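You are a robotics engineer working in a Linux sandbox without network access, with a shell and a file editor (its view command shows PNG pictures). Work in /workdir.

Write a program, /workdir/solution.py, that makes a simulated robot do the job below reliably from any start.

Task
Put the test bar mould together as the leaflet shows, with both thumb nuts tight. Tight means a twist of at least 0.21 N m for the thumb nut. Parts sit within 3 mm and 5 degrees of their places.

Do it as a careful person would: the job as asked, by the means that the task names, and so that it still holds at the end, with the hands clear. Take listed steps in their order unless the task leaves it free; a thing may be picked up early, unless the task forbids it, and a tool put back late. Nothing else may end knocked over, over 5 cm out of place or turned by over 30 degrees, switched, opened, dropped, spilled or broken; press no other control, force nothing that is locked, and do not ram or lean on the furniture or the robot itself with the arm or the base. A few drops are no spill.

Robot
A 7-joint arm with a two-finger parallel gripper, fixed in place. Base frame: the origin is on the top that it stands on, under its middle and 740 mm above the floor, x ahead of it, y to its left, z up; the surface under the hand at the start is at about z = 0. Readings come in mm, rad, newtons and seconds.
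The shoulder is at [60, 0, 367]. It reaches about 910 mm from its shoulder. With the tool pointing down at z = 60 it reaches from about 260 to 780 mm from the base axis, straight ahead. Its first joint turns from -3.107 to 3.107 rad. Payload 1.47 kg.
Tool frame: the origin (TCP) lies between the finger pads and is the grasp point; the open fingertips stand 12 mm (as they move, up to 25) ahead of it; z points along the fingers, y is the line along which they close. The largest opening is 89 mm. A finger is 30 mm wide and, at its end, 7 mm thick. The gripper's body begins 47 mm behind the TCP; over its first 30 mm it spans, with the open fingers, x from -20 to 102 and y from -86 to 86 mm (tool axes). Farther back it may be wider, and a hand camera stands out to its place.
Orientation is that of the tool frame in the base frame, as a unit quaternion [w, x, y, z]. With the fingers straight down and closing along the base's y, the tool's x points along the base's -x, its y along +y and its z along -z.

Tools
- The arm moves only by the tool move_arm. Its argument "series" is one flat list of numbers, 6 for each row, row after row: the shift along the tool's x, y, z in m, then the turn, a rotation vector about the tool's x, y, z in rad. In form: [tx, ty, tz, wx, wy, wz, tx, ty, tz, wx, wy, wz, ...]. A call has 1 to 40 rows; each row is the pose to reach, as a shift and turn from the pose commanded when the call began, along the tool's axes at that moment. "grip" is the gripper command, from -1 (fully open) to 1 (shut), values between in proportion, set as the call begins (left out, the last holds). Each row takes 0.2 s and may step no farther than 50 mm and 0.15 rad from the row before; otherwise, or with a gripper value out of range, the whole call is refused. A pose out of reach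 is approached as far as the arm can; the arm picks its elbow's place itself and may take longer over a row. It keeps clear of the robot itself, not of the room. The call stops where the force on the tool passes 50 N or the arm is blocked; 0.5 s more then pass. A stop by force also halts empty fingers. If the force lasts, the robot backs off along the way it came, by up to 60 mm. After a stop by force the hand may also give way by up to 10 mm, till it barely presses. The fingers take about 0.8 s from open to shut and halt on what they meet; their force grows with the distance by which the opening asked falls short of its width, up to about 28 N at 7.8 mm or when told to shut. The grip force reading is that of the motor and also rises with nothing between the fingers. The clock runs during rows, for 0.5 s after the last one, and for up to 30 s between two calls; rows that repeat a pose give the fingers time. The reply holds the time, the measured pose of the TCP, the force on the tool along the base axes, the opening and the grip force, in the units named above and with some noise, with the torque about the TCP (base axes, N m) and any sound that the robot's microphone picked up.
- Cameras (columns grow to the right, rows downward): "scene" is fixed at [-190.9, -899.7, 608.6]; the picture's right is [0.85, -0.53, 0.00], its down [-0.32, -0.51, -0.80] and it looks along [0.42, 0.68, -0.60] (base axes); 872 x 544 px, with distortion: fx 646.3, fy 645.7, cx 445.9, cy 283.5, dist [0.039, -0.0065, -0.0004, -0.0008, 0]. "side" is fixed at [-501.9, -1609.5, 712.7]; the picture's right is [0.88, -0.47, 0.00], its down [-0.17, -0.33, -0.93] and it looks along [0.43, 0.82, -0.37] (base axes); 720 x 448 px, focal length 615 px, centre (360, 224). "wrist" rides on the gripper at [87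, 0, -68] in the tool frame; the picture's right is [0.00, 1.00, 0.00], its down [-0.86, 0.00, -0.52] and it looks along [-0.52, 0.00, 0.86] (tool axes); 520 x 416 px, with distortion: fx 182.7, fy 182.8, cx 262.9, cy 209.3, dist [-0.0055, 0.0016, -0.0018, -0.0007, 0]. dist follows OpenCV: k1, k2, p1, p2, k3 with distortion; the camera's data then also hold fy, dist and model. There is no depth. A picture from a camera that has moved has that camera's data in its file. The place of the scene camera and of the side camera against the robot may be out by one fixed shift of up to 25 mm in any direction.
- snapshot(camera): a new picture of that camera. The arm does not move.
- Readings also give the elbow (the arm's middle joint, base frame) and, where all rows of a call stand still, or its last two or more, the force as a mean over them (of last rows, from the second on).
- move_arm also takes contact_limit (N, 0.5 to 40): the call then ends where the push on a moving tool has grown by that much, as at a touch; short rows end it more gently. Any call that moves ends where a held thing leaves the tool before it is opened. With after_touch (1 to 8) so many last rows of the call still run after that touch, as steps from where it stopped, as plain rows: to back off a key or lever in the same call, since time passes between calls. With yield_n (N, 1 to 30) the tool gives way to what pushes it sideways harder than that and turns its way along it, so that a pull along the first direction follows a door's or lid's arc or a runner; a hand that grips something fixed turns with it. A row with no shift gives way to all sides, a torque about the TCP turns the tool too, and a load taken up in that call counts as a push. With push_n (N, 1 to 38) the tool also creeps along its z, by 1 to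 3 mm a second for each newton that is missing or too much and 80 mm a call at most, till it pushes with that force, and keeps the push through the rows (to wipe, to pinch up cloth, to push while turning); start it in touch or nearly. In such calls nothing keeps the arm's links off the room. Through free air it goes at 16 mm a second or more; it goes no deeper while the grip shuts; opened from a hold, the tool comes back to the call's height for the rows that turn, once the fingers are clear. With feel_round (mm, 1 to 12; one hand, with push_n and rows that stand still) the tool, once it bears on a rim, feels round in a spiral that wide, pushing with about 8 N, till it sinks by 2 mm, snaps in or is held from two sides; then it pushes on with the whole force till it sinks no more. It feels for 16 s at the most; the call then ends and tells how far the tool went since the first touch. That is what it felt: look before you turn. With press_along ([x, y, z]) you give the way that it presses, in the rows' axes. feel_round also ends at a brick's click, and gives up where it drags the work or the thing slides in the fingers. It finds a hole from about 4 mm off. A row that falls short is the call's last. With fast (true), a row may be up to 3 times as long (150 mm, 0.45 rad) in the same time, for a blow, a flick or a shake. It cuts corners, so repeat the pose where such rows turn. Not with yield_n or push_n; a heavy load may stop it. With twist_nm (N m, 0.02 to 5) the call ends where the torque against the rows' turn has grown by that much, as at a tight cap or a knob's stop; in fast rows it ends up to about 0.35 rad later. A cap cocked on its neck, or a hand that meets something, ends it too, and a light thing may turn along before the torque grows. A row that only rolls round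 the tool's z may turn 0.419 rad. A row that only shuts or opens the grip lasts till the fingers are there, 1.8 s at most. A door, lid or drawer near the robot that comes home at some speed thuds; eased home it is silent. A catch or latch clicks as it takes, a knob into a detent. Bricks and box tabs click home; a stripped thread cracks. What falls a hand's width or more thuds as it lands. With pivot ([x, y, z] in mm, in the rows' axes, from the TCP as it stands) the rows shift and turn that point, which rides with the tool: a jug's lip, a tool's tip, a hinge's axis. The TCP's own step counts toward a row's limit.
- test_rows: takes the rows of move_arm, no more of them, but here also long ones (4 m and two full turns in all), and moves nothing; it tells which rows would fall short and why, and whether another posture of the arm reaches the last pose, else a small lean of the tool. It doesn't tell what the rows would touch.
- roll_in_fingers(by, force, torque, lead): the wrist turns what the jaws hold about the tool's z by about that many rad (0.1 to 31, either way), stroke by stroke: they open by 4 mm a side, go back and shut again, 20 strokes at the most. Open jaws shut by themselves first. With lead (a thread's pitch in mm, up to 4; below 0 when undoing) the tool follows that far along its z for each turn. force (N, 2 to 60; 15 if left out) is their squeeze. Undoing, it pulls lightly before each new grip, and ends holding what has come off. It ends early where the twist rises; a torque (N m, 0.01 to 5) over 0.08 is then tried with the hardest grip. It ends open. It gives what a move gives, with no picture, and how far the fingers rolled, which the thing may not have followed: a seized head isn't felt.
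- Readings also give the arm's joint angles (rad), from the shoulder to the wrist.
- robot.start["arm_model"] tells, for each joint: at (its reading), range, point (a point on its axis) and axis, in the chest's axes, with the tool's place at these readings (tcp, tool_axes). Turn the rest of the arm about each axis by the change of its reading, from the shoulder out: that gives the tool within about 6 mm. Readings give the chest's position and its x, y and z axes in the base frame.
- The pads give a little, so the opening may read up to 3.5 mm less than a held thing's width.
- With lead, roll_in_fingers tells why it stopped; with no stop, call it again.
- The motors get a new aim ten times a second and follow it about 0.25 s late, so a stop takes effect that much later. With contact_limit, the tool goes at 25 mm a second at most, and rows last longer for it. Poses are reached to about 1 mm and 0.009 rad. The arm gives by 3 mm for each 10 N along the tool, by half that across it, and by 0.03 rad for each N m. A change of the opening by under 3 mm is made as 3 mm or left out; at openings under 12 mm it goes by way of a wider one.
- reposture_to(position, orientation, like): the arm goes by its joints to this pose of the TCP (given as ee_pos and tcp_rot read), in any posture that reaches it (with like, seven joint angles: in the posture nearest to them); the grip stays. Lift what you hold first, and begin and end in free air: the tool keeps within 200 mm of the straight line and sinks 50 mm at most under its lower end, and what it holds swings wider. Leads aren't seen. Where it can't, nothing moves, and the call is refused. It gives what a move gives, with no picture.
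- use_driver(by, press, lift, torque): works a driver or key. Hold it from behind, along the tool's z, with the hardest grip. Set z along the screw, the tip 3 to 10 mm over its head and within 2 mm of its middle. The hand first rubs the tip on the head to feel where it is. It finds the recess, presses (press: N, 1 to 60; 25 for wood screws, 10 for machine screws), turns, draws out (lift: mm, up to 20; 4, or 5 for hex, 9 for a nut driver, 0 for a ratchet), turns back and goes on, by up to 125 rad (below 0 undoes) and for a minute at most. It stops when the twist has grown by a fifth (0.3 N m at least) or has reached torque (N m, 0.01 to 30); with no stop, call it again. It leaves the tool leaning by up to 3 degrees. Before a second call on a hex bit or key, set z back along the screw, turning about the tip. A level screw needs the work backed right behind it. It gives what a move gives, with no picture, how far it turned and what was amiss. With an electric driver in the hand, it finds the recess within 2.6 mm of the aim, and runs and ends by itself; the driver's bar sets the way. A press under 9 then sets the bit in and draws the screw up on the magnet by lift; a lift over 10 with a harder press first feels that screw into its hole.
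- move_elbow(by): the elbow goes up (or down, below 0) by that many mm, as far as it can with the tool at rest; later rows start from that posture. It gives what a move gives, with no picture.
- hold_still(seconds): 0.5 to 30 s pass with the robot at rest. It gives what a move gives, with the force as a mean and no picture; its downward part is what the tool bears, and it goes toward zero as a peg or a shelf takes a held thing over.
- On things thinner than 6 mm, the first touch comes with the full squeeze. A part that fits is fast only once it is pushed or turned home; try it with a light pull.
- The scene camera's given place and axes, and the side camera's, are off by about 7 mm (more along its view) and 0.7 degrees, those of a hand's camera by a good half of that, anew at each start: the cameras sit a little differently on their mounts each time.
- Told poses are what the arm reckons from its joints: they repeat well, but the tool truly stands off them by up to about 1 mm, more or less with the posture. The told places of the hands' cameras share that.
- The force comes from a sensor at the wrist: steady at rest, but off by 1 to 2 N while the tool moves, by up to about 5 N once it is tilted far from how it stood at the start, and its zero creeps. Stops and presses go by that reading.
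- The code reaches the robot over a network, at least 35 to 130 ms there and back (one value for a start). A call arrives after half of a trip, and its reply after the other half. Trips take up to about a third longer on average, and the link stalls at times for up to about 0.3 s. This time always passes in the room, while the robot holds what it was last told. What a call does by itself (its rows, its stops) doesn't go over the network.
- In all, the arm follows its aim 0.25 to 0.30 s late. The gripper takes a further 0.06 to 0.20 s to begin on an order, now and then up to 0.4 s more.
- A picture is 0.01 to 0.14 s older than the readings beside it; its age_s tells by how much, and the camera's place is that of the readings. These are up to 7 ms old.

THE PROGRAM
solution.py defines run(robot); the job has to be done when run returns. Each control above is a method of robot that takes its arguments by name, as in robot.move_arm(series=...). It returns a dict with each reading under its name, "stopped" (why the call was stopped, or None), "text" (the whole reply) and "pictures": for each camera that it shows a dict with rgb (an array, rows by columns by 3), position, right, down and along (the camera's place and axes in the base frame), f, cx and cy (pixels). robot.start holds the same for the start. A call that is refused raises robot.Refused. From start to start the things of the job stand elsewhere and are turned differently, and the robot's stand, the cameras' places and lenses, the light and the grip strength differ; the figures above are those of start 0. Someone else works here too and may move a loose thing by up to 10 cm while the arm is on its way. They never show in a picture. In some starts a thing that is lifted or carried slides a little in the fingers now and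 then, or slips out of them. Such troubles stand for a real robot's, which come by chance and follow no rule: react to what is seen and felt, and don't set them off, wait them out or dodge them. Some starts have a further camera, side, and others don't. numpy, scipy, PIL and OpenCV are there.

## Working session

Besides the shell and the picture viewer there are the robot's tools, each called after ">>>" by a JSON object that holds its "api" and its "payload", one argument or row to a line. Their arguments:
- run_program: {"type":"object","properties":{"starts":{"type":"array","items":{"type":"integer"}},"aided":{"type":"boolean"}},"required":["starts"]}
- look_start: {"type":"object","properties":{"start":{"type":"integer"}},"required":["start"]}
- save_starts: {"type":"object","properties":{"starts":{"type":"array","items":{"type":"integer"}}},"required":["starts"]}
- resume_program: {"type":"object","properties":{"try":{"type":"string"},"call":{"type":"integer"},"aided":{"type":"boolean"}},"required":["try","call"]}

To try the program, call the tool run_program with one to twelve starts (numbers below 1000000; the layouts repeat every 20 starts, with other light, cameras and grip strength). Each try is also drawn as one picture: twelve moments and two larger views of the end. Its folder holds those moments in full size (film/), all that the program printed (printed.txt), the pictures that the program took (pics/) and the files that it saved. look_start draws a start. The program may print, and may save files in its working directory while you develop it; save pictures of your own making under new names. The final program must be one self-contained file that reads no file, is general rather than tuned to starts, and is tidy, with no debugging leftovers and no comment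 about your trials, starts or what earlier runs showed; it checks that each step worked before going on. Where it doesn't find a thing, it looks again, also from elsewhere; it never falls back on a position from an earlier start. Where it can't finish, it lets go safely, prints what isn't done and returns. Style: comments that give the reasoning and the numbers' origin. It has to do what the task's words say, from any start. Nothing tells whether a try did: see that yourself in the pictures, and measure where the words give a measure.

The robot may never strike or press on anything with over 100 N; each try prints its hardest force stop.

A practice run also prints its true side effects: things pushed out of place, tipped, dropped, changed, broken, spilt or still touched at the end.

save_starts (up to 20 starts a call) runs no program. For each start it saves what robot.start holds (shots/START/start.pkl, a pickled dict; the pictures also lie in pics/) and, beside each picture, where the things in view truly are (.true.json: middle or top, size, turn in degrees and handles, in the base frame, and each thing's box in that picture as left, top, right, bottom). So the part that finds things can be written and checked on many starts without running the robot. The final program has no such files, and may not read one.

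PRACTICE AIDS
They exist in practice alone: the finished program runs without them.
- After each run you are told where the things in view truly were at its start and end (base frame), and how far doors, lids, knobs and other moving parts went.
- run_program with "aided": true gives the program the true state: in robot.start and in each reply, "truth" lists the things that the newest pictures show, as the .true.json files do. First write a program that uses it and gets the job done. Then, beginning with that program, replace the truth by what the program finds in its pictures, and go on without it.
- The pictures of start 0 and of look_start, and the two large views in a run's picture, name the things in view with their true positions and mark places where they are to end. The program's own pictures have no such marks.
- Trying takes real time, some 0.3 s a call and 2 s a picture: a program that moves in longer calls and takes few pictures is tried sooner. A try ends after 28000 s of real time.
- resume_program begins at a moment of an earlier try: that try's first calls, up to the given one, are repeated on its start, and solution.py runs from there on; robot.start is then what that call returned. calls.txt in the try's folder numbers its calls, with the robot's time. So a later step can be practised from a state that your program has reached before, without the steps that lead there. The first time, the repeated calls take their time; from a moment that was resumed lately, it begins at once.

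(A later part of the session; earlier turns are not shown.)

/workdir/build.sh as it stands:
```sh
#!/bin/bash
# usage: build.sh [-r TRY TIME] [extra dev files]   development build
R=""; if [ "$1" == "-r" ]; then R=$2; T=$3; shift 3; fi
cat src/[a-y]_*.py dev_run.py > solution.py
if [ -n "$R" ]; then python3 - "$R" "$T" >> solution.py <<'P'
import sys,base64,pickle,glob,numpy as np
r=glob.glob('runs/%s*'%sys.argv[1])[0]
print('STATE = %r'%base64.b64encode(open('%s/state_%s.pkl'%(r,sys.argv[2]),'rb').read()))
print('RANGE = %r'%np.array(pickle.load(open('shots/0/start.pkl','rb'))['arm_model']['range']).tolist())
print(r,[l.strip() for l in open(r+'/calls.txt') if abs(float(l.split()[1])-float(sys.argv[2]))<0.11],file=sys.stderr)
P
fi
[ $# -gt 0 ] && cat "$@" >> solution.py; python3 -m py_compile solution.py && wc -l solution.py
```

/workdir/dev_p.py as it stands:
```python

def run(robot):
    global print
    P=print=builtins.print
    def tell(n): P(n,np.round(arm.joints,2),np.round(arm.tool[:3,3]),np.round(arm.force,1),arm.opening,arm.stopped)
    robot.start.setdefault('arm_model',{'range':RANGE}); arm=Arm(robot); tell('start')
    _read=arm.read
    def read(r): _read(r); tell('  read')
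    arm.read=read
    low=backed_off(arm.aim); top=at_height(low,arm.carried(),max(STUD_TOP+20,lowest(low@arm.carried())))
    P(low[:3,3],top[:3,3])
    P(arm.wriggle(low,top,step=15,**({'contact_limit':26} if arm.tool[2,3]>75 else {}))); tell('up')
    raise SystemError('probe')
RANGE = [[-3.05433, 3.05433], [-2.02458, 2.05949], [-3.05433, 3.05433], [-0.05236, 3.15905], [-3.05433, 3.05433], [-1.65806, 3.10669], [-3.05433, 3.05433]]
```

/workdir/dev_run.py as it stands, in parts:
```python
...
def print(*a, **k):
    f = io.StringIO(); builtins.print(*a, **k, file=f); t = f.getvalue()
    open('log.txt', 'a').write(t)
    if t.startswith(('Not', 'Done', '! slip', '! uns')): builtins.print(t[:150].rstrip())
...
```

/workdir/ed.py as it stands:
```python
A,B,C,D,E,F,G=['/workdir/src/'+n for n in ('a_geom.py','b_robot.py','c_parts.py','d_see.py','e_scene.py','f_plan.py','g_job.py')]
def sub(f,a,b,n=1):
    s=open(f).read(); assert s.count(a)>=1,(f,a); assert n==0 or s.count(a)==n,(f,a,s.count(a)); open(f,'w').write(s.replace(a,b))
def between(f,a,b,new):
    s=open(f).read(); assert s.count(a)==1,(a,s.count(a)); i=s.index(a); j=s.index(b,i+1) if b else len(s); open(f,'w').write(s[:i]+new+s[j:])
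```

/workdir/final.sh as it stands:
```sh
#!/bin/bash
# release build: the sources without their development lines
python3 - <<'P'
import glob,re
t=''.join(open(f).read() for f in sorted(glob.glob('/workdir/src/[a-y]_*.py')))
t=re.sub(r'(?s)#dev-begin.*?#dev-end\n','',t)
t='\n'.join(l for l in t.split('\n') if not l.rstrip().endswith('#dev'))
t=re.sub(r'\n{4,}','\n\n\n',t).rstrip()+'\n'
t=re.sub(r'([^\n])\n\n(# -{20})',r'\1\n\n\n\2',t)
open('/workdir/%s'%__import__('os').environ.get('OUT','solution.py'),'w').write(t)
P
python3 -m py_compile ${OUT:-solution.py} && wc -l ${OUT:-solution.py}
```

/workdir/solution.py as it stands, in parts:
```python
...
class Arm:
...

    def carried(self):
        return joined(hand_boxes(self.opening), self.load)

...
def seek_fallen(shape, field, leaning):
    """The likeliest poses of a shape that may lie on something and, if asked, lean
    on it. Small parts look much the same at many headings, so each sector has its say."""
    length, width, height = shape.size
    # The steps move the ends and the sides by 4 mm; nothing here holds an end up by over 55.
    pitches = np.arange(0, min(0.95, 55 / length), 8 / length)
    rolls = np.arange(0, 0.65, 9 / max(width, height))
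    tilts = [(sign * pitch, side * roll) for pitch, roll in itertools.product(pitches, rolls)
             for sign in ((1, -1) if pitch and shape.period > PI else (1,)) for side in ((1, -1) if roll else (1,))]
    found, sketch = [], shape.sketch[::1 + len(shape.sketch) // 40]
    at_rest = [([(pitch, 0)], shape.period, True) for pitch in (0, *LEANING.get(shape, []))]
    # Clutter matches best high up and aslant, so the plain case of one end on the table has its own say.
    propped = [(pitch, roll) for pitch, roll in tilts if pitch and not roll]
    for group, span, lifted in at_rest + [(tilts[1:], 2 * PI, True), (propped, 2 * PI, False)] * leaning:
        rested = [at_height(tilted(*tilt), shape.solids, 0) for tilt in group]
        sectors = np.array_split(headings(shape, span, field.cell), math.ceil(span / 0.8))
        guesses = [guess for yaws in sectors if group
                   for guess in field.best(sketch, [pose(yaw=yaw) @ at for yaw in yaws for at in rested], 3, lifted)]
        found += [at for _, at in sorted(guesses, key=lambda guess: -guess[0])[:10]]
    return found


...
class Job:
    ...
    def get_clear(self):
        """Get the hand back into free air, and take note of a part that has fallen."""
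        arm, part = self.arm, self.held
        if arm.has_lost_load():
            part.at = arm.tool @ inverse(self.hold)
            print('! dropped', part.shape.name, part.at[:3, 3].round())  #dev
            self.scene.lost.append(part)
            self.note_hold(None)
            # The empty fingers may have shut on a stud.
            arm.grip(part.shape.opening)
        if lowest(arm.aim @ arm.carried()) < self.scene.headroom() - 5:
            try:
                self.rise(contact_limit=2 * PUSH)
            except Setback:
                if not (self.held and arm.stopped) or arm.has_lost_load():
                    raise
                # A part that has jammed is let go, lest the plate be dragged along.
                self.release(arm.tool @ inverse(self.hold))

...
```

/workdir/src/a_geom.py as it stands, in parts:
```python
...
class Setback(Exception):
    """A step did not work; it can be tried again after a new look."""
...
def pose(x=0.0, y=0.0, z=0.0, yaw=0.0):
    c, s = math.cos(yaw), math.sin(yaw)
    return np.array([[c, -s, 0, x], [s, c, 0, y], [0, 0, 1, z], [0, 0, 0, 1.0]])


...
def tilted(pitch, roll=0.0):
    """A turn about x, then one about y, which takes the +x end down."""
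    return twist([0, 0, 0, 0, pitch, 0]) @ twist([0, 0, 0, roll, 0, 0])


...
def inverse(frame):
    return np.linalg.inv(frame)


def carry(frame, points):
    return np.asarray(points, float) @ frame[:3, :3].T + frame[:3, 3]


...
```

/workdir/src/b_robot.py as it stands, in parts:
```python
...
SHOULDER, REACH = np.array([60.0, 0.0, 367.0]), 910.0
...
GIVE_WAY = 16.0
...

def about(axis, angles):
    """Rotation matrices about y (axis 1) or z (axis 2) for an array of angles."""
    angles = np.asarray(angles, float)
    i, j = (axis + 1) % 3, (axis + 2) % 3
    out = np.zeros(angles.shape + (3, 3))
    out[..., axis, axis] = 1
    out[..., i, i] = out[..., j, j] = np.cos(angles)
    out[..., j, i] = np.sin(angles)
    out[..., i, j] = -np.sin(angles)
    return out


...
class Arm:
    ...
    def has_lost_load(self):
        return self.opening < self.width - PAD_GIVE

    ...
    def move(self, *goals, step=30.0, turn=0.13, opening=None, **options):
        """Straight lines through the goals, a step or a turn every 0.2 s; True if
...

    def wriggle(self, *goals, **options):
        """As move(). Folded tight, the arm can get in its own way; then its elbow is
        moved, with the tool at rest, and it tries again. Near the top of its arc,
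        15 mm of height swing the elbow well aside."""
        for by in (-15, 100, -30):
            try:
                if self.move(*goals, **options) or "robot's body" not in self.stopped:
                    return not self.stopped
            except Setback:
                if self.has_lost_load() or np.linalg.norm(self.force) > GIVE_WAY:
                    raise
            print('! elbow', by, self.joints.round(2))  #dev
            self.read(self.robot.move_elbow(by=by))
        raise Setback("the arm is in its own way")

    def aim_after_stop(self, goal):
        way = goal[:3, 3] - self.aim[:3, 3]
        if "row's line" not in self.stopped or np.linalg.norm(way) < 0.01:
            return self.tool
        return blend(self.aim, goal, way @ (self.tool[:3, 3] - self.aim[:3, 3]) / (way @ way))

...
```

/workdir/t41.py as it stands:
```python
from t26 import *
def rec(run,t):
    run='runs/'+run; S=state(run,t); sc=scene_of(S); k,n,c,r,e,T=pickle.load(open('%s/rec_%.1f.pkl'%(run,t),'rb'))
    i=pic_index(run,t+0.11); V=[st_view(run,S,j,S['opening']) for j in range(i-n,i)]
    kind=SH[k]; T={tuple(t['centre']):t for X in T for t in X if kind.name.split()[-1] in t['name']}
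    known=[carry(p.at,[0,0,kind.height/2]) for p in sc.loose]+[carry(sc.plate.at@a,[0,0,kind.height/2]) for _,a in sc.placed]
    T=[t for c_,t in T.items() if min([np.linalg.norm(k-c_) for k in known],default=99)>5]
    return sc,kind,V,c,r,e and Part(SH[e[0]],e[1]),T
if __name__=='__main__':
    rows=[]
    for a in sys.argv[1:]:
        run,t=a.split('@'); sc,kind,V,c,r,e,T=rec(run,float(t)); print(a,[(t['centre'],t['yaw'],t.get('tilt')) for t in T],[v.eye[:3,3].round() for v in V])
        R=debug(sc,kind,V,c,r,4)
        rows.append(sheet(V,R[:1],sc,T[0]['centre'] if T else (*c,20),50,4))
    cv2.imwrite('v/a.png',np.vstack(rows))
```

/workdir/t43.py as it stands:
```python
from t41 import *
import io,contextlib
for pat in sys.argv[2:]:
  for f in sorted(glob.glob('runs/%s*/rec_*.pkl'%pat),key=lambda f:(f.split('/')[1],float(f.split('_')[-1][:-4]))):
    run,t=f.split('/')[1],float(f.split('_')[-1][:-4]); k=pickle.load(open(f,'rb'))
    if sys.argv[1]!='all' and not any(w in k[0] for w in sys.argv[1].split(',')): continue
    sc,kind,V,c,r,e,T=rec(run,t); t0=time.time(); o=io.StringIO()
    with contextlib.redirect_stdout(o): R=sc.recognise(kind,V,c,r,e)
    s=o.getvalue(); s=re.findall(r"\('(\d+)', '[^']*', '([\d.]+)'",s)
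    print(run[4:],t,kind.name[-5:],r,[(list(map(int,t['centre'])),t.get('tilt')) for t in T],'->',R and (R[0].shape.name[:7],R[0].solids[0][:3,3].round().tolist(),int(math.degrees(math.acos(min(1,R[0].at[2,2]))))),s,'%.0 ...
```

>>> {"api": "resume_program", "payload": {
  "try": "054_start218",
  "call": 62
}}

```text
start 218: the program crashed; ended at 161 s after 6 calls; force stops 0; side effects: none; picture: runs/058_start218/film.png
truly, at the start (base frame, mm): slotted end bar middle [235.0, -92.0, 11.0], turned -96.0 degrees; clamp strap middle [264.0, 77.0, 5.0], turned -95.0 degrees; slotted end bar middle [285.0, 9.0, 11.0], turned -94.0 degrees; clamp strap middle [234.0, 144.0, 5.0], turned -86.0 degrees; divider strip middle [136.0, -499.0, 23.0], turned -79.0 degrees; divider strip middle [168.0, -493.0, 23.0], turned -79.0 degrees; divider strip middle [199.0, -486.0, 23.0], turned -79.0 degrees; divider strip middle [230.0, -480.0, 23.0], turned -79.0 degrees; divider strip middle [262.0, -473.0, 23.0], turned -79.0 degrees; stop block middle [153.0, -601.0, 19.0], turned -89.0 degrees; stop block middle [236.0, -637.0, 19.0], turned -117.0 degrees; stop block middle [193.0, -630.0, 19.0], turned -112.0 degrees; thumb nut middle [179.0, -687.0, 9.0], turned -80.0 degrees; thumb nut middle [377.0, -561.0, 9.0], turned -86.0 degrees; leaflet middle [535.0, -298.0, 133.0], turned -86.0 degrees; mould base plate middle [240.0, -250.0, 33.0], turned -90.0 degrees
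truly, at the end (base frame, mm): slotted end bar middle [235.0, -92.0, 11.0], turned -96.0 degrees; clamp strap middle [264.0, 77.0, 5.0], turned -95.0 degrees; slotted end bar middle [241.0, -173.0, 29.0], turned 89.0 degrees; clamp strap middle [234.0, 144.0, 5.0], turned -86.0 degrees; divider strip middle [136.0, -499.0, 23.0], turned -79.0 degrees; divider strip middle [168.0, -493.0, 23.0], turned -79.0 degrees; divider strip middle [199.0, -486.0, 23.0], turned -79.0 degrees; divider strip middle [230.0, -480.0, 23.0], turned -79.0 degrees; divider strip middle [262.0, -473.0, 23.0], turned -79.0 degrees; stop block middle [153.0, -601.0, 19.0], turned -89.0 degrees; stop block middle [236.0, -637.0, 19.0], turned -117.0 degrees; stop block middle [193.0, -630.0, 19.0], turned -112.0 degrees; thumb nut middle [179.0, -687.0, 9.0], turned -80.0 degrees; thumb nut middle [377.0, -561.0, 9.0], turned -86.0 degrees; mould base plate middle [240.0, -250.0, 33.0], turned -90.0 degrees; leaflet middle [535.0, -298.0, 133.0], turned -86.0 degrees
start [-1.47  0.08  0.92  2.96  1.16  0.01  1.46] [ 248. -175.   83.] [-1.  -0.6 -0.7] 45.6 stopped in row 5: the arm was blocked (arm near the robot's body); the commanded pose is now the measured one
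[ 247.6007595  -175.38281888  108.29999408] [ 247.6007595  -175.38281888  110.24445943]
  read [-1.46 -0.01  0.91  2.98  1.12  0.09  1.52] [ 248. -175.   92.] [-0.3 -0.2 -0.4] 45.6 stopped in row 2: the arm was blocked (arm near the robot's body); the commanded pose is now the measured one
! elbow -15 [-1.46 -0.01  0.91  2.98  1.12  0.09  1.52]
  read [-1.46 -0.01  0.91  2.98  1.12  0.09  1.52] [ 248. -175.   92.] [-0.5 -0.1 -0.4] 45.6 None
  read [-1.46 -0.02  0.9   2.98  1.11  0.1   1.53] [ 248. -175.   92.] [-0.3 -0.3 -0.5] 45.6 stopped in row 1: the arm was blocked (arm near the robot's body); the commanded pose is now the measured one
! elbow 100 [-1.46 -0.02  0.9   2.98  1.11  0.1   1.53]
  read [-1.46 -0.02  0.9   2.98  1.11  0.1   1.53] [ 248. -175.   92.] [-0.4 -0.1 -0.5] 45.6 None
  read [-1.45 -0.02  0.9   2.98  1.11  0.1   1.53] [ 248. -175.   92.] [-0.2  0.  -0.4] 45.6 stopped in row 1: the arm was blocked (arm near the robot's body); the commanded pose is now the measured one
! elbow -30 [-1.45 -0.02  0.9   2.98  1.11  0.1   1.53]
  read [-1.45 -0.02  0.9   2.98  1.11  0.1   1.53] [ 248. -175.   92.] [-0.2  0.  -0.5] 45.6 None
Traceback (most recent call last):
  File "solution.py", line 2422, in run
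    P(arm.wriggle(low,top,step=15,**({'contact_limit':26} if arm.tool[2,3]>75 else {}))); tell('up')
      ~~~~~~~~~~~^^^^^^^^^^^^^^^^^^^^^^^^^^^^^^^^^^^^^^^^^^^^^^^^^^^^^^^^^^^^^^^^^^^^^^
  File "solution.py", line 505, in wriggle
    raise Setback("the arm is in its own way")
<run_path>.Setback: the arm is in its own way
```

>>> {"api": "resume_program", "payload": {
  "try": "054_start218",
  "call": 61,
  "aided": true
}}

```text
start 218: the program crashed; ended at 154 s after 1 calls; force stops 0; side effects: none; picture: runs/059_start218/film.png
truly, at the start (base frame, mm): slotted end bar middle [235.0, -92.0, 11.0], turned -96.0 degrees; clamp strap middle [264.0, 77.0, 5.0], turned -95.0 degrees; slotted end bar middle [285.0, 9.0, 11.0], turned -94.0 degrees; clamp strap middle [234.0, 144.0, 5.0], turned -86.0 degrees; divider strip middle [136.0, -499.0, 23.0], turned -79.0 degrees; divider strip middle [168.0, -493.0, 23.0], turned -79.0 degrees; divider strip middle [199.0, -486.0, 23.0], turned -79.0 degrees; divider strip middle [230.0, -480.0, 23.0], turned -79.0 degrees; divider strip middle [262.0, -473.0, 23.0], turned -79.0 degrees; stop block middle [153.0, -601.0, 19.0], turned -89.0 degrees; stop block middle [236.0, -637.0, 19.0], turned -117.0 degrees; stop block middle [193.0, -630.0, 19.0], turned -112.0 degrees; thumb nut middle [179.0, -687.0, 9.0], turned -80.0 degrees; thumb nut middle [377.0, -561.0, 9.0], turned -86.0 degrees; leaflet middle [535.0, -298.0, 133.0], turned -86.0 degrees; mould base plate middle [240.0, -250.0, 33.0], turned -90.0 degrees
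truly, at the end (base frame, mm): slotted end bar middle [235.0, -92.0, 11.0], turned -96.0 degrees; clamp strap middle [264.0, 77.0, 5.0], turned -95.0 degrees; slotted end bar middle [241.0, -173.0, 29.0], turned 89.0 degrees; clamp strap middle [234.0, 144.0, 5.0], turned -86.0 degrees; divider strip middle [136.0, -499.0, 23.0], turned -79.0 degrees; divider strip middle [168.0, -493.0, 23.0], turned -79.0 degrees; divider strip middle [199.0, -486.0, 23.0], turned -79.0 degrees; divider strip middle [230.0, -480.0, 23.0], turned -79.0 degrees; divider strip middle [262.0, -473.0, 23.0], turned -79.0 degrees; stop block middle [153.0, -601.0, 19.0], turned -89.0 degrees; stop block middle [236.0, -637.0, 19.0], turned -117.0 degrees; stop block middle [193.0, -630.0, 19.0], turned -112.0 degrees; thumb nut middle [179.0, -687.0, 9.0], turned -80.0 degrees; thumb nut middle [377.0, -561.0, 9.0], turned -86.0 degrees; mould base plate middle [240.0, -250.0, 33.0], turned -90.0 degrees; leaflet middle [535.0, -298.0, 133.0], turned -86.0 degrees
start [-2.02  1.29  1.28  2.79  1.28 -1.1   0.82] [ 248. -173.   47.] [-0.4  0.  -0.3] 45.6 None
[ 247.49940188 -173.03330909   72.0999778 ] [ 247.49940188 -173.03330909  110.24128903]
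  read [-1.37 -0.17  0.8   3.    1.    0.24  1.64] [ 247. -174.  108.] [-0.4 -0.5 -0.9] 45.6 None
True
up [-1.37 -0.17  0.8   3.    1.    0.24  1.64] [ 247. -174.  108.] [-0.4 -0.5 -0.9] 45.6 None
Traceback (most recent call last):
  File "solution.py", line 2423, in run
    raise SystemError('probe')
SystemError: probe
```

```bash
cd /workdir; grep -n "def tilted" -A8 src/a_geom.py; cat > e4.py <<'E'
from ed import *
between(B,"    def wriggle(self","    def aim_after_stop",'''    def wriggle(self, *goals, **options):
        """As move(). Folded tight, the arm can get in its own way. Then the hand leans
        outward about its fingertips: each 0.1 rad takes the wrist 27 mm from the shoulder."""
        for lean in (0, 0.1, 0.2):
            try:
                if (self.move(*(leaning_out(goal, lean) for goal in goals), **options)
                        or "robot's body" not in self.stopped):
                    return not self.stopped
            except Setback:
                if self.has_lost_load() or np.linalg.norm(self.force) > GIVE_WAY:
                    raise
            print('! cramped', lean, self.joints.round(2))  #dev
        raise Setback("the arm is in its own way")

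''')
sub(B,'''def about(axis, angles):''','''def leaning_out(tool, angle):
    x, y = tool[:2, 3] - SHOULDER[:2]
    pivot = pose(*carry(tool, [0, 0, 20]), math.atan2(y, x))
    return pivot @ tilted(angle) @ inverse(pivot) @ tool


def about(axis, angles):''')
E
python e4.py; ./build.sh dev_p.py
```

```text
47:def tilted(pitch, roll=0.0):
48-    """A turn about x, then one about y, which takes the +x end down."""
49-    return twist([0, 0, 0, 0, pitch, 0]) @ twist([0, 0, 0, roll, 0, 0])
50-
51-
52-def untwist(frame):
53-    return np.r_[frame[:3, 3], Rotation.from_matrix(frame[:3, :3]).as_rotvec()]
54-
55-
2429 solution.py
```

>>> {"api": "resume_program", "payload": {
  "try": "054_start218",
  "call": 62,
  "aided": true
}}

```text
start 218: the program crashed; ended at 157 s after 2 calls; force stops 0; side effects: none; picture: runs/060_start218/film.png
truly, at the start (base frame, mm): slotted end bar middle [235.0, -92.0, 11.0], turned -96.0 degrees; clamp strap middle [264.0, 77.0, 5.0], turned -95.0 degrees; slotted end bar middle [285.0, 9.0, 11.0], turned -94.0 degrees; clamp strap middle [234.0, 144.0, 5.0], turned -86.0 degrees; divider strip middle [136.0, -499.0, 23.0], turned -79.0 degrees; divider strip middle [168.0, -493.0, 23.0], turned -79.0 degrees; divider strip middle [199.0, -486.0, 23.0], turned -79.0 degrees; divider strip middle [230.0, -480.0, 23.0], turned -79.0 degrees; divider strip middle [262.0, -473.0, 23.0], turned -79.0 degrees; stop block middle [153.0, -601.0, 19.0], turned -89.0 degrees; stop block middle [236.0, -637.0, 19.0], turned -117.0 degrees; stop block middle [193.0, -630.0, 19.0], turned -112.0 degrees; thumb nut middle [179.0, -687.0, 9.0], turned -80.0 degrees; thumb nut middle [377.0, -561.0, 9.0], turned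 -86.0 degrees; leaflet middle [535.0, -298.0, 133.0], turned -86.0 degrees; mould base plate middle [240.0, -250.0, 33.0], turned -90.0 degrees
truly, at the end (base frame, mm): slotted end bar middle [235.0, -92.0, 11.0], turned -96.0 degrees; clamp strap middle [264.0, 77.0, 5.0], turned -95.0 degrees; slotted end bar middle [241.0, -173.0, 29.0], turned 89.0 degrees; clamp strap middle [234.0, 144.0, 5.0], turned -86.0 degrees; divider strip middle [136.0, -499.0, 23.0], turned -79.0 degrees; divider strip middle [168.0, -493.0, 23.0], turned -79.0 degrees; divider strip middle [199.0, -486.0, 23.0], turned -79.0 degrees; divider strip middle [230.0, -480.0, 23.0], turned -79.0 degrees; divider strip middle [262.0, -473.0, 23.0], turned -79.0 degrees; stop block middle [153.0, -601.0, 19.0], turned -89.0 degrees; stop block middle [236.0, -637.0, 19.0], turned -117.0 degrees; stop block middle [193.0, -630.0, 19.0], turned -112.0 degrees; thumb nut middle [179.0, -687.0, 9.0], turned -80.0 degrees; thumb nut middle [377.0, -561.0, 9.0], turned -86.0 degrees; mould base plate middle [240.0, -250.0, 33.0], turned -90.0 degrees; leaflet middle [535.0, -298.0, 133.0], turned -86.0 degrees
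start [-1.47  0.08  0.92  2.96  1.16  0.01  1.46] [ 248. -175.   83.] [-1.  -0.6 -0.7] 45.6 stopped in row 5: the arm was blocked (arm near the robot's body); the commanded pose is now the measured one
[ 247.6007595  -175.38281888  108.29999408] [ 247.6007595  -175.38281888  110.24445943]
  read [-1.46 -0.01  0.91  2.98  1.12  0.09  1.52] [ 248. -175.   92.] [-0.3 -0.2 -0.4] 45.6 stopped in row 2: the arm was blocked (arm near the robot's body); the commanded pose is now the measured one
! cramped 0 [-1.46 -0.01  0.91  2.98  1.12  0.09  1.52]
  read [-1.55 -0.18  0.91  2.96  0.74  0.36  1.84] [ 249. -177.  110.] [-0.4 -0.2 -0.5] 45.6 None
True
up [-1.55 -0.18  0.91  2.96  0.74  0.36  1.84] [ 249. -177.  110.] [-0.4 -0.2 -0.5] 45.6 None
Traceback (most recent call last):
  File "solution.py", line 2428, in run
    raise SystemError('probe')
SystemError: probe
```

```bash
cd /workdir; cat > e5.py <<'E'
from ed import *
sub(B,'''                if (self.move(*(leaning_out(goal, lean) for goal in goals), **options)
                        or "robot's body" not in self.stopped):
                    return not self.stopped''','''                if self.move(*(leaning_out(goal, lean) for goal in goals), **options) or self.met_something():
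                    return not self.stopped''')
sub(B,'''    def carried(self):''','''    def met_something(self):
        """Whether the last call was stopped, and not for coming too near the robot itself."""
        return bool(self.stopped) and "robot's body" not in self.stopped

    def carried(self):''')
sub(G,"if not (self.held and arm.stopped) or arm.has_lost_load():","if not (self.held and arm.met_something()) or arm.has_lost_load():")
sub(D,"for yaws in sectors if group\n","for yaws in sectors\n")
E
python e5.py; ./final.sh; awk 'length>120' solution.py; cp solution.py bak/release_061.py; ls -d runs/053*/ | tr '\n' ' '; ls runs/053*/rec_*.pkl | wc -l
(timeout 75 python t43.py nut,block,strap,bar 053 > r1.txt 2>&1 &) ; timeout 75 python t43.py divider 053 051 > r2.txt 2>&1; cut -c1-220 r1.txt r2.txt
```

```text
2313 solution.py
runs/053_start172/ runs/053_start173/ runs/053_start174/ runs/053_start175/ runs/053_start176/ runs/053_start177/ runs/053_start178/ runs/053_start179/ 160
start172 1212.6 block 115 [([232, -369, 19], 0)] -> ('stop bl', [232.0, -368.0, 19.0], 0) [('41', '0.91')] 12s
start172 1303.2 block 115 [([367, -294, 9], 90)] -> ('lying s', [366.0, -293.0, 9.0], 0) [('34', '0.77')] 9s
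start172 1381.5 block 115 [([475, 0, 19], 0)] -> ('stop bl', [475.0, 0.0, 19.0], 0) [('53', '1.00'), ('22', '0.78')] 10s
start172 1481.9 block 115 [([259, -294, 47], 120)] -> ('lying s', [259.0, -293.0, 48.0], 29) [('23', '0.79')] 9s
start172 1585.6 block 115 [([475, 1, 19], 0)] -> ('stop bl', [475.0, 1.0, 19.0], 0) [('54', '0.92'), ('21', '0.75')] 10s
start172 1706.4 strap 115 [([476, -1, 5], 0)] -> ('clamp s', [475.0, -0.0, 5.0], 0) [('127', '0.98')] 18s
start172 199.1 vider 115 [([334, -423, 37], 90), ([345, -463, 10], 0)] -> ('divider', [333.0, -423.0, 37.0], 0) [('20', '0.83')] 13s
start172 276.7 vider 115 [([191, -303, 83], 90), ([345, -463, 10], 0)] -> ('divider', [191.0, -302.0, 83.0], 3) [('45', '0.76')] 12s
start172 356.2 vider 115 [([100, -450, 11], 0), ([345, -463, 10], 0)] -> ('divider', [100.0, -449.0, 11.0], 0) [('75', '0.91')] 13s
start172 504.6 vider 115 [([325, -389, 17], 87), ([345, -463, 10], 0)] -> ('divider', [324.0, -388.0, 17.0], 12) [('30', '0.88')] 13s
start172 572.2 vider 115 [([291, -305, 83], 90), ([345, -463, 10], 0)] -> ('divider', [290.0, -304.0, 83.0], 0) [('57', '0.80')] 12s
```

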